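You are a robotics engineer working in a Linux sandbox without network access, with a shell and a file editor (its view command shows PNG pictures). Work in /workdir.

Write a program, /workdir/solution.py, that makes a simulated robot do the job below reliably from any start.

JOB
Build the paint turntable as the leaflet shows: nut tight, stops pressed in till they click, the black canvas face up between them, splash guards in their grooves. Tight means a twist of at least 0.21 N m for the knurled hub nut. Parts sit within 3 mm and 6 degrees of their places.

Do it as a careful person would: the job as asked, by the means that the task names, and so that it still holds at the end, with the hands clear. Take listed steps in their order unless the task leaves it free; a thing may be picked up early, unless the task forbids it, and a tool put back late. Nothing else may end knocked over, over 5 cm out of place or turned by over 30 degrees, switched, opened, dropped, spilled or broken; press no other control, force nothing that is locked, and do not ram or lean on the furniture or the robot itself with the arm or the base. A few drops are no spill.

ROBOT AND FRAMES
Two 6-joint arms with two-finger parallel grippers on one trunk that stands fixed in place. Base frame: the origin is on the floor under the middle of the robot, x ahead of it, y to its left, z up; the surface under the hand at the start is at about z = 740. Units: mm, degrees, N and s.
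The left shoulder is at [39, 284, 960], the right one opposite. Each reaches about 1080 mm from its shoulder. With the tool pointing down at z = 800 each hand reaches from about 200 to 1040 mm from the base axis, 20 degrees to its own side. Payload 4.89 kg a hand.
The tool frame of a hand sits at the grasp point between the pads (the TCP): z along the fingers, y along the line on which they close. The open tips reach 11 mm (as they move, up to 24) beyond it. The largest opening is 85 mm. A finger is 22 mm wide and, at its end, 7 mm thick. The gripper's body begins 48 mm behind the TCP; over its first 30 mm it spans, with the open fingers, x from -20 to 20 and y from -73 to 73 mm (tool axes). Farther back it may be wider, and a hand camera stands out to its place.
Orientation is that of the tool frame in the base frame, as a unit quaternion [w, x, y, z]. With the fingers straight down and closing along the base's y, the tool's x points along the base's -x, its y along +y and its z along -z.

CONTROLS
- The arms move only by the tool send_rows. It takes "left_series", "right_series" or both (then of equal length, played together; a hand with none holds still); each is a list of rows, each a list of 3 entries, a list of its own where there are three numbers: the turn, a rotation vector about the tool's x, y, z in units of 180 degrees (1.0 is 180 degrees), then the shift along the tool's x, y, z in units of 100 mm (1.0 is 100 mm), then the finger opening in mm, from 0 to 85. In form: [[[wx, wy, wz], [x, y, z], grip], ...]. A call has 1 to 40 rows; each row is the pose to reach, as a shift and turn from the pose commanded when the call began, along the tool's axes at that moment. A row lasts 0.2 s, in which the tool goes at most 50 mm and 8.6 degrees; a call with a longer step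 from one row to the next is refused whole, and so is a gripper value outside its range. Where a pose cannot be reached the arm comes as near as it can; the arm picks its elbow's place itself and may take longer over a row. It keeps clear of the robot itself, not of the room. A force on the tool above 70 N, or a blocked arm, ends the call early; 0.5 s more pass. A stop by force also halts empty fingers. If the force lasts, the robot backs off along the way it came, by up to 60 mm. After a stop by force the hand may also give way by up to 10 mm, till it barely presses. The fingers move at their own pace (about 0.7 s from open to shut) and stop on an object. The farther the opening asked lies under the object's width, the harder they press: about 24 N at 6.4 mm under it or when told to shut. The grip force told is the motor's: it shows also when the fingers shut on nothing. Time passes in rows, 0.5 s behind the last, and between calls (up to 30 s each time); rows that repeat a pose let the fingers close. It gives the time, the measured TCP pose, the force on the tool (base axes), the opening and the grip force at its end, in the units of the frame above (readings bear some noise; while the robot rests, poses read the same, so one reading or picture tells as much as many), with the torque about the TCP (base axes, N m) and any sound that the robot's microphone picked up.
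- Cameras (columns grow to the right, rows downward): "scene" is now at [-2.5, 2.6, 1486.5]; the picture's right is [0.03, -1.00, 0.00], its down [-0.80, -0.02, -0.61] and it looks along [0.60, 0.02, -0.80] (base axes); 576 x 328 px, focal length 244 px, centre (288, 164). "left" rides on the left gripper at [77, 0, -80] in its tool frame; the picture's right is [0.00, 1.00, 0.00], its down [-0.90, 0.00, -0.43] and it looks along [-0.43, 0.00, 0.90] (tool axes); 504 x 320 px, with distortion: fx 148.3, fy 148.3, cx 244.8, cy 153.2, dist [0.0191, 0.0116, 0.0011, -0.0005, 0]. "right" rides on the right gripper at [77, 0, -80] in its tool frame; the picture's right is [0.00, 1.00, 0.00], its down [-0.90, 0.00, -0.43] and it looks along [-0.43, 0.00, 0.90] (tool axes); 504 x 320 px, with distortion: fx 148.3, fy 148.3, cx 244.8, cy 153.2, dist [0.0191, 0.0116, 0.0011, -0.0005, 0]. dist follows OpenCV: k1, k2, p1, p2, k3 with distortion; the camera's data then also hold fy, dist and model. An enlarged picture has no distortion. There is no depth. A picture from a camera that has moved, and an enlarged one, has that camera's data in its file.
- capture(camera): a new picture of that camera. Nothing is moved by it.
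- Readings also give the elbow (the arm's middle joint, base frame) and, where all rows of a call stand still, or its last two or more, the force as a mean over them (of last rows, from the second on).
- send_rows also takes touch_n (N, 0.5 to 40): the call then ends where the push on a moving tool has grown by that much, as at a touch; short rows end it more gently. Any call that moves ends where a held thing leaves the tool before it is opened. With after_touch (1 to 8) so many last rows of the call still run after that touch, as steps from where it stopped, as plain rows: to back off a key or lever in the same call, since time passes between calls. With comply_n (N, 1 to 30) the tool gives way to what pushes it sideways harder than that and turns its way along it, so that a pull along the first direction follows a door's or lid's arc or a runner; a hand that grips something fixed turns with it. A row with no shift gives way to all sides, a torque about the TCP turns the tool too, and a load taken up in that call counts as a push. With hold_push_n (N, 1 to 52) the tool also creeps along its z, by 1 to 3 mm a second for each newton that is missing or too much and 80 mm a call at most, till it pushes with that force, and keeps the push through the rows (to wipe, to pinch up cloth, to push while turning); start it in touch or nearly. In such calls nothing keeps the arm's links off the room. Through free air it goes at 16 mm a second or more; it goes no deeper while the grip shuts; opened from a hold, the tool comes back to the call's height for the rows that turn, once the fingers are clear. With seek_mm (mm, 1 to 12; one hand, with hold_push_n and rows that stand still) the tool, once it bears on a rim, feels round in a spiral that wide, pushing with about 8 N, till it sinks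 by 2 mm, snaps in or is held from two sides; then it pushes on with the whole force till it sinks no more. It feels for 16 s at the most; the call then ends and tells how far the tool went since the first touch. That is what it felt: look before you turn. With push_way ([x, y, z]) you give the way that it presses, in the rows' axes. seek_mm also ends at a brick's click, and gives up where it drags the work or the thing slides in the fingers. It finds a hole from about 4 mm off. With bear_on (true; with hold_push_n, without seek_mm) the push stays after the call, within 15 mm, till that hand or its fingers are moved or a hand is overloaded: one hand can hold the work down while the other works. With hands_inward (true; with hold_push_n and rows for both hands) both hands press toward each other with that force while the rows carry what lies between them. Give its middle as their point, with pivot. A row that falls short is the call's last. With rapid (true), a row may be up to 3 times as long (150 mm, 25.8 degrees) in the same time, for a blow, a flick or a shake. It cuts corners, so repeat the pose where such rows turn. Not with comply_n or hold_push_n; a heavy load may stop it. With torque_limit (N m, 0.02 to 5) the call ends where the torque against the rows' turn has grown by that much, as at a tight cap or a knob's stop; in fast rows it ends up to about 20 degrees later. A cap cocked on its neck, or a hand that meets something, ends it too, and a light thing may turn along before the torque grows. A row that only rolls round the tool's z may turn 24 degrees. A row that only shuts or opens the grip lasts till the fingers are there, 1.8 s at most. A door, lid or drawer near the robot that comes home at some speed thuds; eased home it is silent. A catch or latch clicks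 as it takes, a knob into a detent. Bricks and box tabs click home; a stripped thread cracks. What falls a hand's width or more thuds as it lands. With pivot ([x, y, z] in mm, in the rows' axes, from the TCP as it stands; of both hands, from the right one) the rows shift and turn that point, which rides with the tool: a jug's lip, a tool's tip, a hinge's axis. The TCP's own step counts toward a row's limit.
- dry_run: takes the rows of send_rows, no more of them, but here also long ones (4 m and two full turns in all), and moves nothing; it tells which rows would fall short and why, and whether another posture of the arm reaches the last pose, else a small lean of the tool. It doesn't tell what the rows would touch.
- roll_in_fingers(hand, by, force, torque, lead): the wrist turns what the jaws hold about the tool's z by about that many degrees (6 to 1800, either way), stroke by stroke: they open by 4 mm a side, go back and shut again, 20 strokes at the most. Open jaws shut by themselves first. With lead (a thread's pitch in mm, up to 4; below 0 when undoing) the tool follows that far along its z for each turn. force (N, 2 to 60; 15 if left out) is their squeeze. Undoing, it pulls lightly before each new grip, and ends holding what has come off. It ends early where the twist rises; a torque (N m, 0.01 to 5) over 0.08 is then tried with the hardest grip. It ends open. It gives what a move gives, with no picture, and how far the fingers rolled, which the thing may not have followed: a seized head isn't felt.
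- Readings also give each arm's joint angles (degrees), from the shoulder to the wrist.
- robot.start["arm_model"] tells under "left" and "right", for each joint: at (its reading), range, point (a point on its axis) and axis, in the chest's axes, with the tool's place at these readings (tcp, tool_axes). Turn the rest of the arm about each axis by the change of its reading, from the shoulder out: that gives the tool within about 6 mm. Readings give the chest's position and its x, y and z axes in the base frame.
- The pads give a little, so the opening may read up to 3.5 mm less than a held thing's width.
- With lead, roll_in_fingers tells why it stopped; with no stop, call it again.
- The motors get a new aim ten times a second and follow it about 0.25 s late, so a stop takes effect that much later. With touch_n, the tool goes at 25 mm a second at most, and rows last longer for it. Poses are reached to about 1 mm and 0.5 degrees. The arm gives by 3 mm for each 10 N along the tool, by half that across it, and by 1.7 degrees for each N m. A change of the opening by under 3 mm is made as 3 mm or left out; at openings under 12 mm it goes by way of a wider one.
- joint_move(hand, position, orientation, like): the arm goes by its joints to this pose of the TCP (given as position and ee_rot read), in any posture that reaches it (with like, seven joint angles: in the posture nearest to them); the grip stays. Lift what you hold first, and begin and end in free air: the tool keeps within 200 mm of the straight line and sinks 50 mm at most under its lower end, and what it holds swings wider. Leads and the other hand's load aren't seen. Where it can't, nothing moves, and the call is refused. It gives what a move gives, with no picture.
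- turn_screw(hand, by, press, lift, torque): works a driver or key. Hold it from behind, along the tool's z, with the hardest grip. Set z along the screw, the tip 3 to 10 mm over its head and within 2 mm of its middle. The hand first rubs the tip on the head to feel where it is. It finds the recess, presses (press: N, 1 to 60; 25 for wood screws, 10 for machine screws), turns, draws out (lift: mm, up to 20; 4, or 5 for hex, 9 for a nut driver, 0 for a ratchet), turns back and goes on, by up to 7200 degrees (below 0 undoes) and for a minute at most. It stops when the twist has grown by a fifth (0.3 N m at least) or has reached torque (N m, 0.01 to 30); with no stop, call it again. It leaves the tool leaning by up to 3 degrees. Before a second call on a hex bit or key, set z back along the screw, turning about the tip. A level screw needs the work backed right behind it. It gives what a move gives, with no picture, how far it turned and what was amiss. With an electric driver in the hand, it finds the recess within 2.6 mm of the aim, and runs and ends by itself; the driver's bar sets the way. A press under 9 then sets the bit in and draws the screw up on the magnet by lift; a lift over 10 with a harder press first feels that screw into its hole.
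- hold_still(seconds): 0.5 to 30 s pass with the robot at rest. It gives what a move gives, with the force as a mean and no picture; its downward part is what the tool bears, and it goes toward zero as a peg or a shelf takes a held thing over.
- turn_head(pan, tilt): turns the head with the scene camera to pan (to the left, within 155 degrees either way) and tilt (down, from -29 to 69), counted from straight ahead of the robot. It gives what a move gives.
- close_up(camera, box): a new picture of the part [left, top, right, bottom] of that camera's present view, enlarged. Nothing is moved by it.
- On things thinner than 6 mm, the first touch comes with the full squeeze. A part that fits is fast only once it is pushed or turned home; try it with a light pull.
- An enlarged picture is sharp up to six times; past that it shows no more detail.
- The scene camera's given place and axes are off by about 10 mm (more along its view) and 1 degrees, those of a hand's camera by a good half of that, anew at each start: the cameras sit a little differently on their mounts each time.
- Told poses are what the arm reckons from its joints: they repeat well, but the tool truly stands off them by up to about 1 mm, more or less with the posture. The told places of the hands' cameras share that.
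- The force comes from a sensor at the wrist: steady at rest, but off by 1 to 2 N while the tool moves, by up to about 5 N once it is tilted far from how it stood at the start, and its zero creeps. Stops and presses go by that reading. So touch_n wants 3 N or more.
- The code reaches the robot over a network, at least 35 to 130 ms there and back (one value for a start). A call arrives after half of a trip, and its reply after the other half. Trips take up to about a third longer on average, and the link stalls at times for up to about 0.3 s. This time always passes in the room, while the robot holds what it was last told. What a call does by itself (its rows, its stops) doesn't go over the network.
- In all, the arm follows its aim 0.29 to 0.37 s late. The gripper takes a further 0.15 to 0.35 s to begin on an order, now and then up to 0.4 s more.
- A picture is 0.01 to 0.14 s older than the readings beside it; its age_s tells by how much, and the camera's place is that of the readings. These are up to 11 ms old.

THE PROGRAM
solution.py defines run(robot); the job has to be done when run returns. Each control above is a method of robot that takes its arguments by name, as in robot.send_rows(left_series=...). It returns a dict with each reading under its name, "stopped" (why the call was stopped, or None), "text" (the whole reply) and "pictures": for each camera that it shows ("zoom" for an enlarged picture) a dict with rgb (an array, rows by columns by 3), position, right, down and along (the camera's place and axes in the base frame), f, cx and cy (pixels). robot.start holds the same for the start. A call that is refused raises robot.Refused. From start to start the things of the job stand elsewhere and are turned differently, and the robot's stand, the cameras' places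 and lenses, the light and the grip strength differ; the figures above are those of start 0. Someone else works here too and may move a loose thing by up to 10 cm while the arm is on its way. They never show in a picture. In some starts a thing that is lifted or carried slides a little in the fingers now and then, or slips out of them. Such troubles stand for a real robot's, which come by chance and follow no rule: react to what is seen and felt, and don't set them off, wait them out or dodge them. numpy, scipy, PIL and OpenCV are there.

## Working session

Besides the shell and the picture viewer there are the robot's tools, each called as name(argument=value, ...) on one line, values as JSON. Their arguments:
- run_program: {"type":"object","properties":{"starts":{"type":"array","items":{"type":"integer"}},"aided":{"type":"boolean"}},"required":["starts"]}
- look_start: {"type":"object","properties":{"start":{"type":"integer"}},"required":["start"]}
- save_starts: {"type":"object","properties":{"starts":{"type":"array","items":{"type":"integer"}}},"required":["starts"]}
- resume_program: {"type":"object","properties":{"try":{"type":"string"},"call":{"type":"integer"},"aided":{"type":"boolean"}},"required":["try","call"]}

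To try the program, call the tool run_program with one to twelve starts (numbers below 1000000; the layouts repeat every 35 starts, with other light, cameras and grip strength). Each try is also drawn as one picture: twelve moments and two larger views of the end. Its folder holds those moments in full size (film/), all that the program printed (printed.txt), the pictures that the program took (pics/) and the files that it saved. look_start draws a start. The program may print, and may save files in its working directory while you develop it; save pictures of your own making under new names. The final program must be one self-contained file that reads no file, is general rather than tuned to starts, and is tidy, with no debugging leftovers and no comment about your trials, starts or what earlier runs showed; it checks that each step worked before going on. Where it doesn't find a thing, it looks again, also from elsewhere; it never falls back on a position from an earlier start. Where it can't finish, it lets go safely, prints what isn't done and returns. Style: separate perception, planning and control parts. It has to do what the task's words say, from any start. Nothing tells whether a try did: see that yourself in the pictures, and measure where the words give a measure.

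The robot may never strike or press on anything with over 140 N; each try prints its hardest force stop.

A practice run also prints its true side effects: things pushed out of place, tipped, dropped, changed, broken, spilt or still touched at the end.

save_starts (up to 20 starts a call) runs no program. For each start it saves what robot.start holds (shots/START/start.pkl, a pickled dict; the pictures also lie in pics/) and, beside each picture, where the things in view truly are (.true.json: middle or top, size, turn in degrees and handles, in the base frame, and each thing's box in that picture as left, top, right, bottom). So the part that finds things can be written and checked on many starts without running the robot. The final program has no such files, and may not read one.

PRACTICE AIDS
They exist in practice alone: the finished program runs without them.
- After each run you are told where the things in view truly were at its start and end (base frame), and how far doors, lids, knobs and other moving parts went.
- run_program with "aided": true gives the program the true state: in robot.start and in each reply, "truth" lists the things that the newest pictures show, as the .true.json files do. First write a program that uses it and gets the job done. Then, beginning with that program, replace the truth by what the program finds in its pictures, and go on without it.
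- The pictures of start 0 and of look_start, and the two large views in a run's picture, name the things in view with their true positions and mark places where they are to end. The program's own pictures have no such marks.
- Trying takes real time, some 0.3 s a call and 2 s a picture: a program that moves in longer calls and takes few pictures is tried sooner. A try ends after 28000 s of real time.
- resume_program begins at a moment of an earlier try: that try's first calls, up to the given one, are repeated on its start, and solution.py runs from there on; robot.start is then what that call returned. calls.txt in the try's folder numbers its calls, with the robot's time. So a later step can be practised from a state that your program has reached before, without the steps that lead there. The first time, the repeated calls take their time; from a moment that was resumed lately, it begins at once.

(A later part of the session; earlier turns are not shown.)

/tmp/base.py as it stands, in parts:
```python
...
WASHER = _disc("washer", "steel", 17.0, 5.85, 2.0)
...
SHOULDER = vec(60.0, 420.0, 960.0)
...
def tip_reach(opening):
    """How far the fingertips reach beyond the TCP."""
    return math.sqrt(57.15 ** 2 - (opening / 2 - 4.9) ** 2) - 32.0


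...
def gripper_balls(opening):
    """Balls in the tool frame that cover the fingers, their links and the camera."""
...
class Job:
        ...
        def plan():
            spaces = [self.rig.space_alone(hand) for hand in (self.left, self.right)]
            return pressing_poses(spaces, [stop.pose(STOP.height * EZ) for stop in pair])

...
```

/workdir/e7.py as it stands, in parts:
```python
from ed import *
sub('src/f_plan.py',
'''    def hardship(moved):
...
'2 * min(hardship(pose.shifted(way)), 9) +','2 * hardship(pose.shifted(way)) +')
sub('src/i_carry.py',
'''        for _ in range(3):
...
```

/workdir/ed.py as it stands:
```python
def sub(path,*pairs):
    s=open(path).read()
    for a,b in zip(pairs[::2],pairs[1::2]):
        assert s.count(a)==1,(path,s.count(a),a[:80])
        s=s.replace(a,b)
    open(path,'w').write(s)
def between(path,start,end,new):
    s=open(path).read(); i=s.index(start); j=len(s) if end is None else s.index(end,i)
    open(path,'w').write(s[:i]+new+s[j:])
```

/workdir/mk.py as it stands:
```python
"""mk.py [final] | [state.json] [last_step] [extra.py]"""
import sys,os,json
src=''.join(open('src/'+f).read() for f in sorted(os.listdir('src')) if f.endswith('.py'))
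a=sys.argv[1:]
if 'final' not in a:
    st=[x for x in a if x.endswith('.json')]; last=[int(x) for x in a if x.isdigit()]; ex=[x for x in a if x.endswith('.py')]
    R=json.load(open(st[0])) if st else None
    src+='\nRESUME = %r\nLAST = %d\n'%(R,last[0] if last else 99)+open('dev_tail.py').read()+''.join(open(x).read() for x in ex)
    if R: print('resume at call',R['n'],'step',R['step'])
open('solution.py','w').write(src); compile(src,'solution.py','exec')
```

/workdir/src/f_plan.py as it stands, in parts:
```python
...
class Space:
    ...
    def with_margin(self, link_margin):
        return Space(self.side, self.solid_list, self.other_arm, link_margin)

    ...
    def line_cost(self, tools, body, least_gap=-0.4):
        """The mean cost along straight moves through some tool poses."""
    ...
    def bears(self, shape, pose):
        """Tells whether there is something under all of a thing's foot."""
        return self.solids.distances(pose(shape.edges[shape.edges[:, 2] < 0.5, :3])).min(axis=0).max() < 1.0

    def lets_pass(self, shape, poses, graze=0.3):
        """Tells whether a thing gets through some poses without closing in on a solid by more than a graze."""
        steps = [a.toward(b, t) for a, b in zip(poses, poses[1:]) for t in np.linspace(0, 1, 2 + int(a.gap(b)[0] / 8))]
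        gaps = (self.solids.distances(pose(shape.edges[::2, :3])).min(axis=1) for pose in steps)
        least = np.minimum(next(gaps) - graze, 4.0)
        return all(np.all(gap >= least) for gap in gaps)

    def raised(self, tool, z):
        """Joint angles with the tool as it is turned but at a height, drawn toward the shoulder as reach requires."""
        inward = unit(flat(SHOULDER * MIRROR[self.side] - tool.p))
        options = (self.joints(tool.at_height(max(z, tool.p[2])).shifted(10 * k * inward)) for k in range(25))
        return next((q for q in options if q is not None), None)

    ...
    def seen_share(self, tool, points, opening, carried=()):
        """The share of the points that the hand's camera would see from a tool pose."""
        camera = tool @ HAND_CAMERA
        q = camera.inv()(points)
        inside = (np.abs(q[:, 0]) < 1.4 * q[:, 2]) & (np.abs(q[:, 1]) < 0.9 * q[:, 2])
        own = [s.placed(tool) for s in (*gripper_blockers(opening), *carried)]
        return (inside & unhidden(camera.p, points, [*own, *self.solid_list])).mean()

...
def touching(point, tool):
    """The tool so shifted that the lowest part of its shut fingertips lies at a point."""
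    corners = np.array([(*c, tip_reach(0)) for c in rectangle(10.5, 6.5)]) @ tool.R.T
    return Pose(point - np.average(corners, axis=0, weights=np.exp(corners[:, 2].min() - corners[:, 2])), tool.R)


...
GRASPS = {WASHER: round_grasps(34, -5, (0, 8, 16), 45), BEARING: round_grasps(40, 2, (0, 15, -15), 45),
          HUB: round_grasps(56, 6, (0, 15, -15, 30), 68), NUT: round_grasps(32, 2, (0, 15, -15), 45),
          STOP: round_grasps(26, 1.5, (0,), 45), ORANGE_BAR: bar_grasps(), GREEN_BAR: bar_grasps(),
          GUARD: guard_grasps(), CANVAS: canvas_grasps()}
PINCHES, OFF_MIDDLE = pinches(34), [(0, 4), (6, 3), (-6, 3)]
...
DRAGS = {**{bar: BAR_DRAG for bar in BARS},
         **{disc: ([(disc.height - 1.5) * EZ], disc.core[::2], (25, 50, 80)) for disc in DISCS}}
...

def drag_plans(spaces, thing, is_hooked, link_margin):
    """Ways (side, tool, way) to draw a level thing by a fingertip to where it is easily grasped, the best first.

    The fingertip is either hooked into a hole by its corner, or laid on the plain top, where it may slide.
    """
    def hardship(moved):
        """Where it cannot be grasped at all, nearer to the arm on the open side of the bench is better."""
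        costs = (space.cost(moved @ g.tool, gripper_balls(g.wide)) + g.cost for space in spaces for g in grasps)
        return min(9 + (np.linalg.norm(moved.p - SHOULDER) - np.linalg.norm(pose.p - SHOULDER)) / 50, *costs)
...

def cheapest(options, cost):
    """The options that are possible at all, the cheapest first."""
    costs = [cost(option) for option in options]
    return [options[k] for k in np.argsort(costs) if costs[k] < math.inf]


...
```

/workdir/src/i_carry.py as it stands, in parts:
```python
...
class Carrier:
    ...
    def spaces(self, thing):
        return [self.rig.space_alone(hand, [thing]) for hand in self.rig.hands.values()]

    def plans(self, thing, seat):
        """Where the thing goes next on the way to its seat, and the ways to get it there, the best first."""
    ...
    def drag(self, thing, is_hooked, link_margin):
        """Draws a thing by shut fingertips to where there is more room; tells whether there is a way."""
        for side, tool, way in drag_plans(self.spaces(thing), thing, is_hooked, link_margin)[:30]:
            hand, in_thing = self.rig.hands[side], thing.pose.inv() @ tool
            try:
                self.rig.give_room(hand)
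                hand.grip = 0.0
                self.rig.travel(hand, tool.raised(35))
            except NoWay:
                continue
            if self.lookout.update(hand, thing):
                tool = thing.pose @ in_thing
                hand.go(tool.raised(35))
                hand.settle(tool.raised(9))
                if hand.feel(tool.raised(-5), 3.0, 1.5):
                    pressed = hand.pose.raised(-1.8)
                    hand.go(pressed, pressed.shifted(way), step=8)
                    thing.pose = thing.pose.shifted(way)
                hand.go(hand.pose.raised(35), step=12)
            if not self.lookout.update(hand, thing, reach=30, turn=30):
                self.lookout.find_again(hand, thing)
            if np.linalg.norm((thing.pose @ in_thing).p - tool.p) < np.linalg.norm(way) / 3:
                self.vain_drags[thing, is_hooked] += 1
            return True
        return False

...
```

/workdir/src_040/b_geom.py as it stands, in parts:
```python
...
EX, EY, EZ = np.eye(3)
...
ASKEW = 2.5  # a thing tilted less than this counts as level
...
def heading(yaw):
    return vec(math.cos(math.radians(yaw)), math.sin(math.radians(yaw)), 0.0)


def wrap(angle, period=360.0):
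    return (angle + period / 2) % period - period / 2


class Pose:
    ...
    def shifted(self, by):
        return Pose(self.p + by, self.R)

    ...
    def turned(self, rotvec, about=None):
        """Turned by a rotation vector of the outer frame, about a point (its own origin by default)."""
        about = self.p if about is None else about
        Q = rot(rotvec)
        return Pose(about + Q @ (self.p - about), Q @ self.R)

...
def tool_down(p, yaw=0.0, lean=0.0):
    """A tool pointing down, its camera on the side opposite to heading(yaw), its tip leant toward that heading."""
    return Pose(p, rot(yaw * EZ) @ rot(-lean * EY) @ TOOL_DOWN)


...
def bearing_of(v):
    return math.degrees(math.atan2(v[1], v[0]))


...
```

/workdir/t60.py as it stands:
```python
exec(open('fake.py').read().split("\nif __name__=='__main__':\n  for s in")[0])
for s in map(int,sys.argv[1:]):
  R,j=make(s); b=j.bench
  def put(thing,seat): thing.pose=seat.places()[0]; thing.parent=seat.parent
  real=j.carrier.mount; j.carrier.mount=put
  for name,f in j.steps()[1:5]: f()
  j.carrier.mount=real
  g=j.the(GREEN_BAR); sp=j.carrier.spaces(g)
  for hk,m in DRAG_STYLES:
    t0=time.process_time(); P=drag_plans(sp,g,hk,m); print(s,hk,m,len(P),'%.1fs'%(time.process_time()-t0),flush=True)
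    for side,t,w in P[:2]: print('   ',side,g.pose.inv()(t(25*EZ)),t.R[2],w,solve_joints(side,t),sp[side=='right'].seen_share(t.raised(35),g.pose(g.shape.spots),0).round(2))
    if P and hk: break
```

```bash
cd /workdir && grep -n "def turned" -A8 src/b_geom.py; grep -n "def wrap" -A4 src/*.py; python3 - <<'P'
from ed import *
between('src/f_plan.py','def drag_plans(','def cheapest(','''def dragged(pose, spot, way):
    """Where a thing gets to when it is drawn by a spot on it, its far end trailing behind."""
    across = wrap(bearing_of(spot - pose.p) - bearing_of(way))
    left = 2 * math.degrees(math.atan(math.tan(math.radians(across / 2)) * math.exp(-np.linalg.norm(way) / 160)))
    return pose.turned((left - across) * EZ, spot).shifted(way)


def drag_ways(spaces, thing, spot, lengths):
    """The free ways to draw a thing by a spot, each with a cost that tells how hard it is to grasp at its end."""
    def hardship(moved):
        """Where it cannot be grasped at all, nearer to the arm on the open side of the bench is better."""
        costs = (space.cost(moved @ g.tool, gripper_balls(g.wide)) + g.cost for space in spaces for g in grasps)
        return min(9 + (np.linalg.norm(moved.p - SHOULDER) - np.linalg.norm(pose.p - SHOULDER)) / 50, *costs)

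    shape, pose, ways = thing.shape, thing.pose, []
    grasps = [g for g in (PINCHES if shape is WASHER else GRASPS[shape])[::2] if g.cost < 1]
    for length, yaw in itertools.product(lengths, range(0, 360, 30)):
        path = [dragged(pose, spot, share * length * heading(yaw)) for share in (0, 0.3, 0.65, 1)]
        if spaces[0].bears(shape, path[-1]) and spaces[0].lets_pass(shape, path, 1.5):
            ways.append((2 * hardship(path[-1]) + length / lengths[-1], length * heading(yaw)))
    return ways


def drag_plans(spaces, thing, is_hooked, link_margin):
    """Ways (side, tool, way) to draw a level thing by a fingertip to where it is easily grasped, the best first.

    The fingertip is either hooked into a hole by its corner, or laid on the plain top, where it may slide.
    """
    def approach(space, tool):
        unseen = 1 - space.seen_share(tool.raised(35), pose(shape.spots), 0)
        if unseen > 0.5:
            return math.inf
        return space.line_cost([tool.raised(35), tool], shut) + 3 * unseen + 1 + tool.R[2, 2]

    shape, pose, shut = thing.shape, thing.pose, gripper_balls(0)
    if pose.tilt > ASKEW or shape not in DRAGS:
        return []
    (holes, tops, lengths), plans = DRAGS[shape], []
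    turns = [tool_down(EZ, yaw).turned(lean * heading(axis)) for yaw in range(-120, 121, 15 if is_hooked else 60)
             for axis in range(0, 360, 3) for lean in (10, 20, 30, 38, 45, 50, 56)]
    turns = [turn for turn in turns if np.abs(turn.R[2, :2]).min() > 0.3 or not is_hooked]
    spots = pose(holes if is_hooked else tops)
    for space, spot in itertools.product([space.with_margin(link_margin) for space in spaces], spots):
        tools = cheapest([touching(spot, turn) for turn in turns], lambda t: space.cost(t, shut) + 1 + t.R[2, 2])
        tools = cheapest(tools[:120], functools.partial(approach, space))[:5]
        for (cost, way), tool in itertools.product(drag_ways(spaces, thing, spot, lengths) if tools else [], tools):
            cost += space.line_cost([tool, tool.shifted(way), tool.shifted(way).raised(35)], shut)
            plans.append((cost + approach(space, tool), space.side, tool, way))
    return [plan[1:] for plan in cheapest(plans, lambda plan: plan[0])]


''')
sub('src/i_carry.py',"thing.pose = thing.pose.shifted(way)\n","thing.pose = dragged(thing.pose, tool(tip_reach(0) * EZ), way)\n")
P
(python3 t60.py 24 27 8 21 > /tmp/a.txt 2>&1 & python3 t60.py 33 17 20 29 > /tmp/b.txt 2>&1; wait); cat /tmp/a.txt /tmp/b.txt
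```

```text
60:    def turned(self, rotvec, about=None):
61-        """Turned by a rotation vector of the outer frame, about a point (its own origin by default)."""
62-        about = self.p if about is None else about
63-        Q = rot(rotvec)
64-        return Pose(about + Q @ (self.p - about), Q @ self.R)
65-
66-    def toward(self, other, t):
67-        return Pose(self.p + t * (other.p - self.p), self.R @ rot(t * rotvec_of(self.R.T @ other.R)))
68-
src/b_geom.py:31:def wrap(angle, period=360.0):
src/b_geom.py-32-    return (angle + period / 2) % period - period / 2
src/b_geom.py-33-
src/b_geom.py-34-
src/b_geom.py-35-class Pose:
24 True 12.0 0 3.9s
24 False 12.0 0 11.8s
24 True 3.0 0 4.9s
24 False 3.0 1 15.0s
    right [-96.16  -4.47  22.71] [-0.45  0.62 -0.64] [-35.    60.62   0.  ] [ 15.57  78.11  31.33 119.35 139.27 131.01] 0.83
24 True -4.0 1 6.1s
    right [-84.33  -8.63  20.51] [-0.42  0.64 -0.64] [-35.    60.62   0.  ] [ 15.06  79.06  30.69 123.61 138.54 128.78] 0.86
27 True 12.0 4 12.7s
    left [83.42  9.6  19.5 ] [-0.52  0.34 -0.79] [60.62 35.    0.  ] [ 19.08  73.54  39.47 138.22  60.58 -79.2 ] 0.81
    left [83.81 10.6  17.91] [-0.35  0.35 -0.87] [60.62 35.    0.  ] [ 22.05  73.15  37.07 134.7   72.09 -79.04] 0.86
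8 True 12.0 3 7.1s
    right [82.52  9.21 20.2 ] [-0.44  0.55 -0.71] [-129.9   75.     0. ] [ 15.53  74.54  39.11 132.93 131.49 113.17] 1.0
    right [82.8   8.53 20.89] [-0.48  0.6  -0.64] [-129.9   75.     0. ] [ 16.56  76.    39.25 136.88 136.25 112.23] 0.97
21 True 12.0 53 15.4s
    right [80.15  9.49 19.48] [-0.53  0.31 -0.79] [-55.    95.26   0.  ] [ 15.77  66.29  51.03 128.19 126.64 102.16] 1.0
    right [80.15  9.49 19.48] [-0.53  0.31 -0.79] [-75.  129.9   0. ] [ 15.77  66.29  51.03 128.19 126.64 102.16] 1.0
33 True 12.0 0 4.3s
33 False 12.0 0 11.0s
33 True 3.0 0 4.4s
33 False 3.0 10 13.6s
    right [-89.39  -2.02  21.43] [-0.71  0.04 -0.71] [-75.  129.9   0. ] [ 14.77  81.69  23.25 122.31 132.19  68.02] 1.0
    right [-89.62  -1.37  22.06] [-0.76  0.04 -0.64] [-75.  129.9   0. ] [ 15.77  83.07  23.36 125.87 137.03  67.25] 1.0
33 True -4.0 6 6.4s
    right [-83.78  -9.69  19.41] [-0.32  0.63 -0.71] [-75.  129.9   0. ] [ 14.22  82.96  21.   121.81 132.02 127.31] 0.97
    right [-83.78  -9.69  19.41] [-0.32  0.63 -0.71] [-55.    95.26   0.  ] [ 14.22  82.96  21.   121.81 132.02 127.31] 0.97
17 True 12.0 14 8.3s
    right [74.94  5.17 20.65] [-0.59  0.39 -0.71] [-129.9   75.     0. ] [ 16.6   78.89  31.81 138.23 127.12  82.2 ] 1.0
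    right [79.35  9.49 19.41] [-0.32  0.63 -0.71] [-129.9   75.     0. ] [ 16.46  77.64  34.73 139.98 127.06 112.04] 1.0
20 True 12.0 14 12.2s
    left [-79.71  10.51  17.91] [-0.35 -0.35 -0.87] [-70.   0.   0.] [ 17.32  72.56  39.65 142.19  91.16  47.01] 1.0
    left [-79.68  10.45  17.97] [-0.37 -0.33 -0.87] [-70.   0.   0.] [ 17.79  72.83  39.04 141.75  92.89  47.02] 1.0
29 True 12.0 11 7.7s
    right [77.96  7.73 20.6 ] [-0.63  0.32 -0.71] [-75.  129.9   0. ] [ 15.79  71.89  42.48 125.38 133.92 101.34] 1.0
    right [80.3   9.59 19.49] [-0.5   0.36 -0.79] [-75.  129.9   0. ] [ 14.29  72.36  36.7  114.27 127.69 117.51] 1.0
```

```bash
cd /workdir && python3 mk.py final && awk 'length>120' solution.py; (timeout 200 python3 fuzz5.py 10 40 > /tmp/a.txt 2>&1 & timeout 200 python3 fake.py 33 24 > /tmp/b.txt 2>&1; wait); cat /tmp/a.txt /tmp/b.txt
```

```text
10 L 24 [ 961. -148.] -6 leaf [ 674. -185.] ok [] t 28 cpu 1
11 L 5 [1005. -272.] -7 leaf [ 655. -300.] ok [] t 27 cpu 2
12 L 21 [1072. -215.] 40 leaf [ 653. -212.] FAIL Cramped('no hand can [] t 0 cpu 32
13 L 26 [1058. -200.] 33 leaf [ 655. -244.] ok [(True, 12.0)] t 46 cpu 10
14 L 5 [ 984. -261.] 115 leaf [ 655. -300.] ok [] t 30 cpu 2
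15 L 26 [1052. -249.] 10 leaf [ 655. -244.] ok [(True, 12.0), (True, 12.0)] t 56 cpu 18
16 L 20 [ 995. -125.] 45 leaf [686. -90.] FAIL Cramped('no hand can [] t 0 cpu 40
17 L 24 [ 954. -176.] -47 leaf [ 674. -185.] ok [] t 26 cpu 2
18 L 26 [1015. -217.] 40 leaf [ 655. -244.] ok [(True, 12.0)] t 45 cpu 9
19 L 20 [1069. -106.] 17 leaf [686. -90.] ok [(False, 3.0)] t 47 cpu 24
20 L 26 [ 999. -272.] 10 leaf [ 655. -244.] ok [(True, 12.0)] t 41 cpu 8
21 L 9 [1021. -260.] -1 leaf [ 702. -300.] ok [] t 27 cpu 2
22 L 24 [1078. -146.] 9 leaf [ 674. -185.] ok [(False, 12.0)] t 57 cpu 17
23 L 0 [1058. -264.] 21 leaf [ 707. -256.] ok [(True, 12.0)] t 44 cpu 7
24 L 12 [991. -75.] -8 leaf [ 648. -100.] ok [] t 28 cpu 1
25 L 17 [ 959. -131.] 22 leaf [ 698. -198.] ok [] t 27 cpu 1
26 L 25 [ 965. -228.] 33 leaf [ 631. -207.] ok [(True, 12.0), (True, 12.0)] t 68 cpu 22
33 23+3 21+3 20+2 20+2 64+28 21+2 21+2 27+1 89+5 33+6 78+10 25+1 173+9 | total 622+73
24 23+2 21+2 20+2 21+2 73+41 21+2 21+2 27+1 88+5 33+6 78+10 24+1 171+7 | total 631+83
```

run_program(starts=[68,94,87,62])

```text
start 68: the program ran to its end; ended at 1219 s after 447 calls; force stops 0; side effects: none; picture: runs/045_start68/film.png
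truly, at the start (base frame, mm): turntable base middle [705.0, -10.0, 783.0], turned 180.0 degrees; wide washer middle [891.0, 121.0, 759.0], turned 180.0 degrees; wide washer middle [891.0, 49.0, 759.0], turned 180.0 degrees; thrust bearing middle [484.0, 72.0, 745.0], turned -172.0 degrees; turntable hub middle [662.0, 192.0, 768.0], turned 65.0 degrees; orange cross arm middle [962.0, -54.0, 747.0], turned -168.0 degrees; green cross arm middle [1083.0, -214.0, 747.0], turned 3.0 degrees; black primed canvas middle [1025.0, 70.0, 789.0], turned 180.0 degrees; splash guard middle [410.0, -53.0, 793.0], turned 180.0 degrees; splash guard middle [410.0, -88.0, 793.0], turned 180.0 degrees; splash guard middle [410.0, -123.0, 793.0], turned 180.0 degrees; splash guard middle [410.0, -158.0, 793.0], turned 180.0 degrees; knurled hub nut middle [334.0, 52.0, 747.0], turned 151.0 degrees; canvas stop middle [496.0, 135.0, 761.0], turned 180.0 degrees; canvas stop middle [442.0, 135.0, 761.0], turned 180.0 degrees; canvas stop middle [388.0, 135.0, 761.0], turned 180.0 degrees
truly, at the end (base frame, mm): turntable base middle [705.0, -10.0, 783.0], turned 180.0 degrees; wide washer middle [705.0, -11.0, 809.0], turned -165.0 degrees; wide washer middle [705.0, -10.0, 758.0], turned 165.0 degrees; thrust bearing middle [705.0, -11.0, 764.0], turned -89.0 degrees; turntable hub middle [705.0, -11.0, 798.0], turned 88.0 degrees; orange cross arm middle [705.0, -11.0, 801.0], turned 178.0 degrees; green cross arm middle [705.0, -11.0, 801.0], turned -90.0 degrees; black primed canvas middle [704.0, -10.0, 827.0], turned -180.0 degrees; splash guard middle [705.0, -133.0, 804.0], turned -180.0 degrees; splash guard middle [583.0, -11.0, 804.0], turned -90.0 degrees; splash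 guard middle [705.0, 112.0, 804.0], turned 180.0 degrees; splash guard middle [828.0, -11.0, 804.0], turned -90.0 degrees; canvas stop middle [786.0, -14.0, 815.0], turned 178.0 degrees; canvas stop middle [624.0, -8.0, 815.0], turned 177.0 degrees; canvas stop middle [705.0, -92.0, 815.0], turned 91.0 degrees; canvas stop middle [705.0, 70.0, 815.0], turned 91.0 degrees

start 94: the program ran to its end; ended at 1295 s after 487 calls; force stops 0; side effects: none; picture: runs/045_start94/film.png
truly, at the start (base frame, mm): turntable base middle [655.0, -10.0, 783.0], turned 180.0 degrees; wide washer middle [841.0, 121.0, 759.0], turned 180.0 degrees; wide washer middle [841.0, 49.0, 759.0], turned 180.0 degrees; thrust bearing middle [384.0, 40.0, 745.0], turned 106.0 degrees; turntable hub middle [464.0, 34.0, 768.0], turned 174.0 degrees; orange cross arm middle [1015.0, -74.0, 747.0], turned 0.0 degrees; green cross arm middle [1054.0, -226.0, 747.0], turned 6.0 degrees; black primed canvas middle [975.0, 70.0, 789.0], turned 180.0 degrees; splash guard middle [360.0, -53.0, 793.0], turned 180.0 degrees; splash guard middle [360.0, -88.0, 793.0], turned 180.0 degrees; splash guard middle [360.0, -123.0, 793.0], turned 180.0 degrees; splash guard middle [360.0, -158.0, 793.0], turned 180.0 degrees; knurled hub nut middle [285.0, 35.0, 747.0], turned 100.0 degrees; canvas stop middle [446.0, 135.0, 761.0], turned 180.0 degrees; canvas stop middle [392.0, 135.0, 761.0], turned 180.0 degrees; canvas stop middle [338.0, 135.0, 761.0], turned 180.0 degrees
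truly, at the end (base frame, mm): turntable base middle [655.0, -10.0, 783.0], turned 180.0 degrees; wide washer middle [655.0, -11.0, 809.0], turned -163.0 degrees; wide washer middle [655.0, -10.0, 758.0], turned 165.0 degrees; thrust bearing middle [655.0, -10.0, 764.0], turned 122.0 degrees; turntable hub middle [655.0, -11.0, 798.0], turned 179.0 degrees; orange cross arm middle [655.0, -11.0, 801.0], turned 0.0 degrees; green cross arm middle [655.0, -11.0, 801.0], turned -89.0 degrees; black primed canvas middle [656.0, -10.0, 827.0], turned 180.0 degrees; splash guard middle [655.0, -132.0, 804.0], turned 180.0 degrees; splash guard middle [532.0, -11.0, 804.0], turned -90.0 degrees; splash guard middle [655.0, 113.0, 804.0], turned 180.0 degrees; splash guard middle [777.0, -10.0, 804.0], turned -90.0 degrees; knurled hub nut middle [655.0, -11.0, 817.0], turned 142.0 degrees; canvas stop middle [736.0, -10.0, 815.0], turned -180.0 degrees; canvas stop middle [574.0, -11.0, 815.0], turned 179.0 degrees; canvas stop middle [657.0, -92.0, 815.0], turned 91.0 degrees

start 87: the program ran to its end; ended at 1238 s after 477 calls; force stops 0; side effects: none; picture: runs/045_start87/film.png
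truly, at the start (base frame, mm): turntable base middle [655.0, -10.0, 783.0], turned 180.0 degrees; wide washer middle [841.0, 121.0, 759.0], turned 180.0 degrees; wide washer middle [841.0, 49.0, 759.0], turned 180.0 degrees; thrust bearing middle [435.0, 76.0, 745.0], turned 177.0 degrees; turntable hub middle [464.0, 0.0, 768.0], turned 165.0 degrees; orange cross arm middle [992.0, -19.0, 747.0], turned -159.0 degrees; green cross arm middle [1073.0, -174.0, 747.0], turned 172.0 degrees; black primed canvas middle [975.0, 70.0, 789.0], turned 180.0 degrees; splash guard middle [360.0, -53.0, 793.0], turned 180.0 degrees; splash guard middle [360.0, -88.0, 793.0], turned 180.0 degrees; splash guard middle [360.0, -123.0, 793.0], turned 180.0 degrees; splash guard middle [360.0, -158.0, 793.0], turned 180.0 degrees; knurled hub nut middle [320.0, 11.0, 747.0], turned -2.0 degrees; canvas stop middle [446.0, 135.0, 761.0], turned 180.0 degrees; canvas stop middle [392.0, 135.0, 761.0], turned 180.0 degrees; canvas stop middle [338.0, 135.0, 761.0], turned 180.0 degrees
truly, at the end (base frame, mm): turntable base middle [655.0, -10.0, 783.0], turned 180.0 degrees; wide washer middle [654.0, -11.0, 809.0], turned -165.0 degrees; wide washer middle [655.0, -10.0, 758.0], turned 163.0 degrees; orange cross arm middle [654.0, -11.0, 801.0], turned 179.0 degrees; green cross arm middle [655.0, -11.0, 801.0], turned 90.0 degrees; black primed canvas middle [653.0, -11.0, 827.0], turned 180.0 degrees; splash guard middle [655.0, -133.0, 804.0], turned -180.0 degrees; splash guard middle [532.0, -11.0, 804.0], turned -90.0 degrees; splash guard middle [655.0, 113.0, 804.0], turned 180.0 degrees; splash guard middle [777.0, -10.0, 804.0], turned -90.0 degrees; canvas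 stop middle [735.0, -12.0, 815.0], turned -180.0 degrees; canvas stop middle [573.0, -10.0, 815.0], turned 179.0 degrees; canvas stop middle [654.0, -92.0, 815.0], turned 91.0 degrees; canvas stop middle [655.0, 70.0, 815.0], turned 90.0 degrees
splash guard: what the right hand held slipped out
splash guard: what the right hand held slipped out

start 62: the program ran to its end; ended at 1114 s after 442 calls; force stops 0; side effects: none; picture: runs/045_start62/film.png
truly, at the start (base frame, mm): turntable base middle [705.0, 90.0, 783.0], turned -180.0 degrees; wide washer middle [891.0, 221.0, 759.0], turned 180.0 degrees; thrust bearing middle [580.0, 271.0, 745.0], turned 79.0 degrees; turntable hub middle [485.0, 119.0, 768.0], turned 133.0 degrees; orange cross arm middle [974.0, 49.0, 747.0], turned 174.0 degrees; green cross arm middle [951.0, -100.0, 747.0], turned -156.0 degrees; black primed canvas middle [1025.0, 170.0, 789.0], turned -180.0 degrees; splash guard middle [410.0, 47.0, 793.0], turned -180.0 degrees; splash guard middle [410.0, 13.0, 793.0], turned -180.0 degrees; splash guard middle [410.0, -23.0, 793.0], turned -180.0 degrees; splash guard middle [410.0, -57.0, 793.0], turned -180.0 degrees; knurled hub nut middle [358.0, 113.0, 747.0], turned 155.0 degrees; canvas stop middle [496.0, 235.0, 761.0], turned -180.0 degrees; canvas stop middle [442.0, 235.0, 761.0], turned -180.0 degrees; canvas stop middle [388.0, 235.0, 761.0], turned -180.0 degrees; canvas stop middle [334.0, 235.0, 761.0], turned -180.0 degrees
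truly, at the end (base frame, mm): turntable base middle [705.0, 90.0, 783.0], turned -180.0 degrees; wide washer middle [705.0, 89.0, 809.0], turned -167.0 degrees; thrust bearing middle [705.0, 90.0, 764.0], turned -3.0 degrees; turntable hub middle [705.0, 89.0, 798.0], turned 177.0 degrees; orange cross arm middle [705.0, 89.0, 801.0], turned 177.0 degrees; green cross arm middle [705.0, 89.0, 801.0], turned 89.0 degrees; black primed canvas middle [704.0, 90.0, 827.0], turned 180.0 degrees; splash guard middle [705.0, -32.0, 804.0], turned 180.0 degrees; splash guard middle [582.0, 90.0, 804.0], turned 90.0 degrees; splash guard middle [705.0, 212.0, 804.0], turned -180.0 degrees; splash guard middle [828.0, 90.0, 804.0], turned 90.0 degrees; knurled hub nut middle [705.0, 89.0, 817.0], turned -160.0 degrees; canvas stop middle [786.0, 85.0, 815.0], turned 177.0 degrees; canvas stop middle [624.0, 94.0, 815.0], turned 177.0 degrees; canvas stop middle [703.0, 8.0, 815.0], turned 88.0 degrees; canvas stop middle [707.0, 171.0, 815.0], turned 88.0 degrees
```

View /workdir/runs/045_start68/film.png

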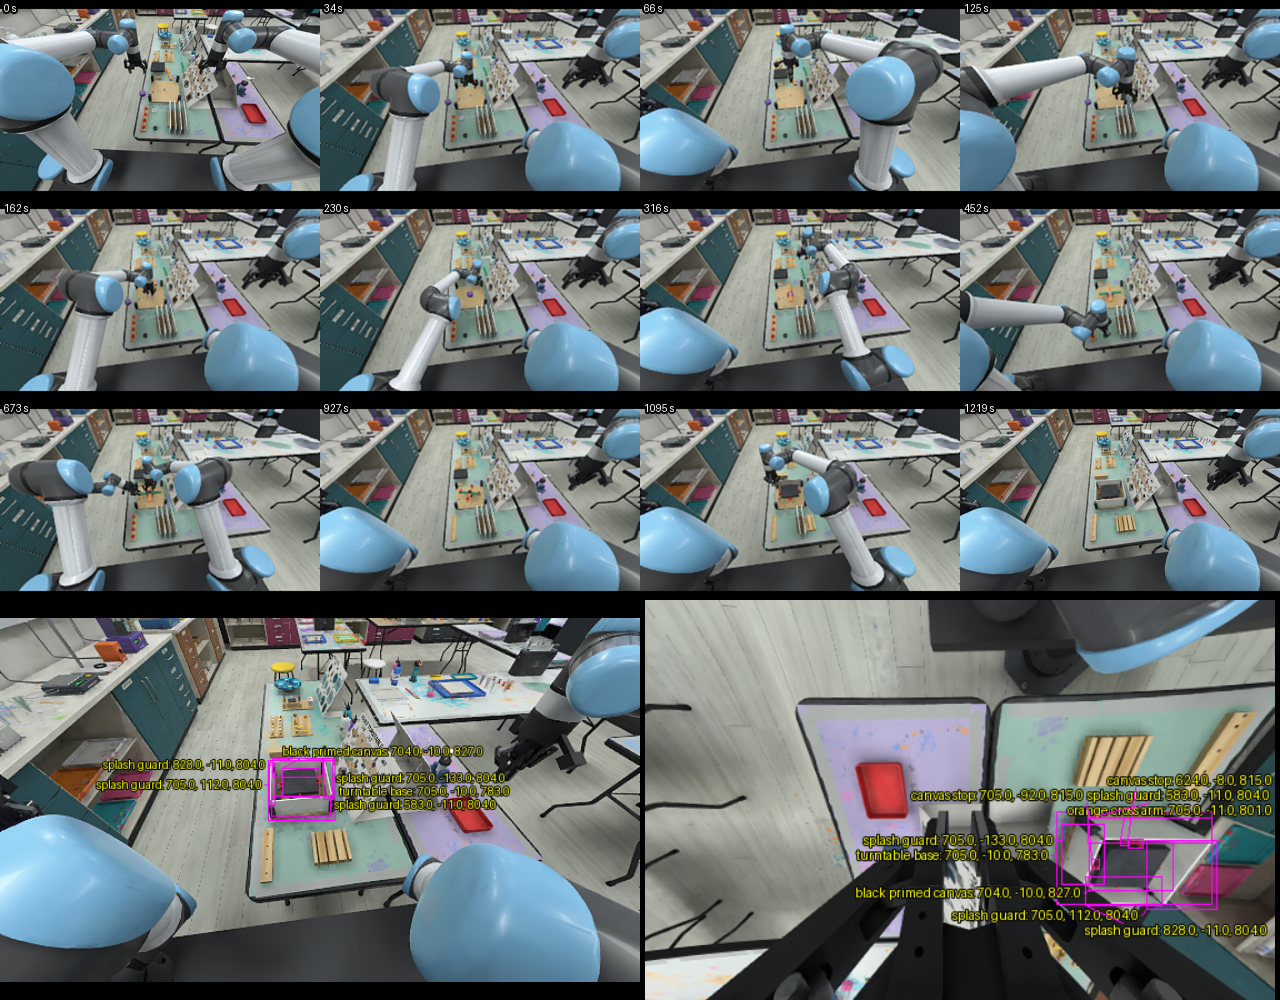

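```bash
cd /workdir && cp solution.py sol_045.py && rm -rf src_045 && cp -r src src_045; for s in 68 94 87 62; do echo == $s; cat runs/045_start$s/printed.txt | head; grep -c . runs/045_start$s/calls.txt; grep -i "roll_in" runs/045_start$s/calls.txt | cut -c1-260; done
```

```text
== 68
447
207 567.7 s roll_in_fingers
208 634.9 s roll_in_fingers
209 673.2 s roll_in_fingers
== 94
487
186 510.5 s roll_in_fingers
187 574.0 s roll_in_fingers
188 611.0 s roll_in_fingers
== 87
splash guard: what the right hand held slipped out
splash guard: what the right hand held slipped out
477
196 515.1 s roll_in_fingers
197 578.6 s roll_in_fingers
198 615.0 s roll_in_fingers
== 62
442
203 486.3 s roll_in_fingers
204 551.7 s roll_in_fingers
205 588.5 s roll_in_fingers
```

```bash
cd /workdir && grep -n -i "trial\|layout\|earlier run\|debug\|truth\|open(\|TODO\|imwrite\|np.save\|pickle" solution.py; grep -n "^import\|^from" solution.py; grep -n "print(" solution.py; python3 -m pyflakes solution.py 2>&1 | head; cat src/j_job.py
```

```text
6:import collections
7:import functools
8:import itertools
9:import math
10:import operator
12:import cv2
13:import numpy as np
14:from scipy.optimize import least_squares
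15:from scipy.sparse.csgraph import dijkstra
16:from scipy.spatial.distance import cdist
17:from scipy.spatial.transform import Rotation
1714:                print(f"calibrating again: {setback}")
2078:                print(f"{thing.shape.name}: {setback}")
2084:                print(f"{thing.shape.name}: {setback}")
2522:                print(f"Again: {name}, as {setback}.")
2535:                print(f"The {hand.side} hand stays where it is: {setback}.")
2546:        print(f"Stopped, as {reason}. Not done: {'; '.join(name for name, _ in steps)}.")
python3.13: No module named pyflakes
# ======================================================================================
# The job, step by step as the leaflet shows it
# ======================================================================================

NUT_TWIST, STOP_PUSHES = 0.3, (27.0, 38.0)


class Job:
    def __init__(self, robot):
        self.rig = Rig(robot)
        self.bench, self.lookout = self.rig.bench, Lookout(self.rig)
        self.carrier = Carrier(self.rig, self.lookout)
        self.left, self.right = self.rig.hands["left"], self.rig.hands["right"]

    def steps(self):
        return [("find the kit", self.survey), ("lay the first washer on the base", self.first_washer),
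                ("put on the thrust bearing", self.bearing), ("put on the hub", self.hub),
                ("lay in the orange arm", self.orange_arm), ("lay the green arm across it", self.green_arm),
                ("lay on the second washer", self.second_washer), ("put on the nut", self.nut),
                ("tighten the nut", self.tighten_nut), ("put in the stops", self.stops),
                ("press the stops home", self.press_stops), ("lay in the canvas", self.canvas),
                ("square the cross to the base", self.square_cross), ("put in the splash guards", self.guards)]

    def the(self, shape):
        return self.bench.all(shape)[0]

    def loose(self, shape):
        """One of this kind that is not mounted yet."""
        return min((t for t in self.bench.all(shape) if not t.parent), key=lambda t: t.pose.p[1] - t.pose.p[0])

    def mounted(self, shape):
        return sum(thing.parent is not None for thing in self.bench.all(shape))

    def bars(self):
        return [self.the(ORANGE_BAR), self.the(GREEN_BAR)]

    def see_cross(self, hand):
        self.rig.give_room(hand)
        self.lookout.update_cross(hand)

    def survey(self):
        for hand in (self.right, self.left):
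            hand.go(hand.pose.at_height(max(PARKED[hand.side].p[2], hand.pose.p[2])))
            hand.sweep([solve_joints(hand.side, PARKED[hand.side])], 44, 7.8)
        self.lookout.overview()
        self.lookout.calibrate(self.left)
        if not self.lookout.measure_leaflet(self.left):
            raise Missing("the leaflet is not where the head's camera saw it")
        self.lookout.calibrate(self.right)
        self.rig.give_room(self.left)
        self.lookout.take_stock(self.left)

    def mount(self, shape, seat):
        """Mounts a part of this kind; if the cross leaves no room for that, turns the cross first."""
        thing = self.loose(shape)
        try:
            self.carrier.mount(thing, seat)
        except Cramped:
            if not self.the(GREEN_BAR).parent:
                raise
            self.see_cross(self.left)
            self.turn_for(thing, seat)
            self.carrier.mount(thing, seat)

    def on_spindle(self, shape, poses):
        """A disc that is well down the spindle slides the rest of the way by itself."""
        entry = SPINDLE_TOP - poses[0].p[2]
        self.mount(shape, Seat(self.bench.base, poses, entry, SPINDLE_TIP, 0.3, 9.0 if shape in DISCS else 3.0))

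    def on_stud(self, shape, parent, poses, marks, turn):
        entry = self.the(HUB).pose.p[2] + STUD_TOP - (parent.pose @ poses[0]).p[2]
        self.mount(shape, Seat(parent, poses, entry, marks, turn))

    def first_washer(self):
        self.on_spindle(WASHER, turns_at(0, PLATE_TOP))

    def bearing(self):
        self.on_spindle(BEARING, turns_at(0, PLATE_TOP + WASHER.height))

    def hub(self):
        self.on_spindle(HUB, turns_at(0, PLATE_TOP + WASHER.height + BEARING.height, QUARTERS))

    def orange_arm(self):
        self.on_stud(ORANGE_BAR, self.the(HUB), turns_at(0, HUB_DECK, QUARTERS), LUG_MARKS, 8)

    def green_arm(self):
        self.on_stud(GREEN_BAR, self.the(ORANGE_BAR), turns_at(0, 0, (90, 270)), NOTCH_MARKS, 8)

    def second_washer(self):
        self.on_stud(WASHER, self.the(HUB), turns_at(0, HUB_DECK + BAR_HEIGHT), STUD_TIP, 0.3)

    def nut(self):
        self.on_stud(NUT, self.the(HUB), turns_at(0, STUD_TOP - 8), STUD_TIP, 0.3)

    def straddle_bar(self, hand, options, opening):
        """Puts the fingers on either side of a bar's end, at the first of some tool poses to which there is a way."""
        self.rig.give_room(hand)
        hand.grip = opening
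        for tool in options:
            try:
                self.rig.travel(hand, tool.raised(40))
            except NoWay:
                continue
            if hand.feel(tool, 4.0, 3.0) > 3:
                hand.go(tool.raised(40))
                raise Setback("the fingers did not get round the cross arm")
            return tool
        raise Setback("there is no way to the cross arm")

    def over_nut(self):
        return tips_at(self.the(NUT).pose(3.5 * EZ), tool_down(EZ), 46)

    def tighten_nut(self):
        """One hand keeps the cross from turning while the other runs the nut down."""
        self.see_cross(self.left)
        within_reach = joints_allowed(solve_joints("right", self.over_nut().raised(60)))
        holder, turner = (self.left, self.right) if within_reach else (self.right, self.left)
        space = self.rig.space(holder, other_at=self.over_nut())
        holds = [straddle(end, 85, lean, 32) for end in bar_ends(self.bars()) for lean in (45, 55, 35)]
        self.straddle_bar(holder, cheapest(holds, lambda t: space.line_cost([t, t.raised(40)], gripper_balls(32))), 32)
        try:
            self.run_nut_down(turner)
        finally:
            self.rig.park(turner)
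            holder.go(holder.pose.raised(40))

    def run_nut_down(self, hand):
        nut, tight = self.the(NUT), self.the(HUB).pose.p[2] + HUB_DECK + BAR_HEIGHT + WASHER.height
        hand.grip = 46.0
        self.rig.travel(hand, self.over_nut().raised(40))
        if not self.lookout.update(hand, nut):
            raise Setback("the nut is not to be seen")
        tool = self.over_nut()
        hand.settle(tool.raised(40))
        try:
            if hand.feel(tool, 5.0) > 2:
                raise Setback("the fingers did not get round the nut")
            is_tight = hand.screw(nut.pose.p[2] - tight, NUT_PITCH, NUT_TWIST)
            nut.pose = nut.pose.at_height(tight if is_tight else max(tight, nut.pose.p[2] + hand.pose.p[2] - tool.p[2]))
        finally:
            hand.go(hand.pose.raised(40), tool.raised(40))
        if not is_tight or not self.lookout.confirm(hand, nut):
            raise Setback("the nut did not come tight")

    def stops(self):
        """A peg that misses its hole tips the cross till nearly the same depth, so these seats allow little slack."""
        self.see_cross(self.left)
        for bar, x in list(itertools.product(self.bars(), (STOP_CIRCLE, -STOP_CIRCLE)))[self.mounted(STOP):]:
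            self.mount(STOP, Seat(bar, turns_at(x, BAR_HEIGHT + 1), 9, ring(10, BAR_HEIGHT, x)[::4, :3], 1.0, 0.3))

    def cross_turned(self, angle, plan):
        """What a planner gives if the cross were turned by an angle."""
        hub = self.the(HUB)
        pose = hub.pose
        self.bench.move(hub, pose.turned(angle * EZ))
        result = plan()
        self.bench.move(hub, pose)
        return result

    def turn_cross(self, angle, tolerance):
        """Turns the cross by one of its ends."""
        hand, hub = self.left, self.the(HUB)
        goal = hub.pose.yaw + angle
        for _ in range(4):
            angle = wrap(goal - hub.pose.yaw)
            if abs(angle) < tolerance:
                return
            rotor = [t for t in self.bench.things if t.rides_on(hub)]
            space, sweep = self.rig.space_alone(hand, rotor), angle + math.copysign(1.2, angle)

            def arc(tool, count):
                return [tool.turned(a * EZ, hub.pose.p) for a in np.linspace(0, sweep, count)]

            ends = cheapest([straddle(end, 94, 0, 36) for end in bar_ends(self.bars())],
                            lambda tool: space.line_cost(arc(tool, 4), gripper_balls(36)))
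            tool = self.straddle_bar(hand, ends, 36)
            hand.jaws(28)
            hand.play(paced(lambda t: tool.turned(t * sweep * EZ, hub.pose.p), 6, 3), touch_n=7.0)
            hand.jaws(36)
            hand.go(hand.pose.raised(45), step=12)
            self.bench.move(hub, hub.pose.turned(angle * EZ))
            self.lookout.update_cross(hand)
        raise Setback("the cross does not stay as it is turned")

    def turn_for(self, thing, seat):
        """Turns the cross to where it leaves most room for getting a thing to its seat."""
        def cost(angle):
            return self.cross_turned(angle, lambda: self.carrier.hardship(thing, seat)) + abs(angle) / 90

        self.turn_cross(next(iter(cheapest(range(-45, 45, 15), cost)), 0), 4)

    def press_stops(self):
        for bar, clicks in zip(self.bars(), (2, 4)):
            self.press_pair(bar, clicks)
        if self.rig.link.clicks < 4:
            raise Setback(f"only {self.rig.link.clicks} of the four stops clicked")

    def press_pair(self, bar, clicks):
        """Presses the stops of a bar till so many clicks are heard in all, one with each hand lest the cross tip."""
        pair = [stop for stop in self.bench.all(STOP) if stop.parent is bar]

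        def plan():
            spaces = [self.rig.space_alone(hand) for hand in (self.left, self.right)]
            return pressing_poses(spaces, [stop.pose(STOP.height * EZ) for stop in pair])

        self.see_cross(self.left)
        if plan()[1] is None:
            self.turn_cross(min((45, -45), key=lambda angle: self.cross_turned(angle, plan)[0]), 6)
        tools = plan()[1]
        if tools is None:
            raise Setback("the hands cannot get at two opposite stops")
        for side, hand in self.rig.hands.items():
            hand.grip = 0.0
            self.rig.travel(hand, tools[side].raised(25))
        for side, hand in self.rig.hands.items():
            stop = min(pair, key=lambda s: s.pose.gap(tools[side])[0])
            seen = self.lookout.sight(hand, stop)
            if not seen:
                raise Setback("a stop is not under the fingers")
            tools[side] = tools[side].shifted(seen.p - stop.pose.p)
        for push in STOP_PUSHES:
            self.rig.press_both(tools, push)
            if self.rig.link.clicks >= clicks:
                break
        for stop in pair:
            stop.pose = stop.pose.at_height(bar.pose.p[2] + BAR_HEIGHT)

    def canvas(self):
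        canvas, hub = self.the(CANVAS), self.the(HUB)
        seat = Seat(hub, turns_at(0, HUB_DECK + BAR_HEIGHT + 10, QUARTERS), 14)
        self.see_cross(self.left)
        pose = next(self.lookout.sights_from_above(self.left, canvas, 235, reach=20), None)
        if pose:
            canvas.pose = pose
        else:
            self.lookout.find_again(self.left, canvas)
        self.turn_for(canvas, seat)
        self.see_cross(self.right)
        self.mount(CANVAS, seat)

    def square_cross(self):
        self.turn_cross(wrap(self.bench.base.pose.yaw - self.the(CANVAS).pose.yaw, 90), 2.5)

    def guards(self):
        for side in QUARTERS[self.mounted(GUARD):]:
            frame = upright(0, 0, 0, side)
            grooves = frame(np.vstack([ring(4, POST_TOP, GROOVE, y)[::4, :3] for y in (114, -114)]))
            poses = [frame @ pose for pose in turns_at(GROOVE, PLATE_TOP, (90, 270))]
            self.mount(GUARD, Seat(self.bench.base, poses, POST_TOP - PLATE_TOP, grooves, 2.0, is_snug=True))

    def perform(self, name, step):
        """Does a step, taking it up again after a setback."""
        for tries_left in (3, 2, 1, 0):
            try:
                return step()
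            except Setback as setback:
                if not tries_left or self.left.load or self.right.load:
                    raise
                print(f"Again: {name}, as {setback}.")

    def withdraw(self):
        """Sets down whatever a hand still holds and takes both hands away."""
        for hand in (self.left, self.right):
            try:
                if hand.load:
                    hand.feel(hand.pose.raised(TABLE_Z - 3 - hand.load.pose.p[2]), 4.0)
                    hand.let_go(min(85.0, hand.width + 12))
                    hand.go(hand.pose.shifted(-50 * hand.pose.R[:, 2]), step=14)
                if self.bench.leaflet:
                    self.rig.park(hand)
            except Setback as setback:
                print(f"The {hand.side} hand stays where it is: {setback}.")


def run(robot):
    job = Job(robot)
    steps = job.steps()
    try:
        while steps:
            job.perform(*steps[0])
            steps.pop(0)
    except Exception as reason:  # whatever went wrong, the hands have to let go and come away
        print(f"Stopped, as {reason}. Not done: {'; '.join(name for name, _ in steps)}.")
    job.withdraw()
```

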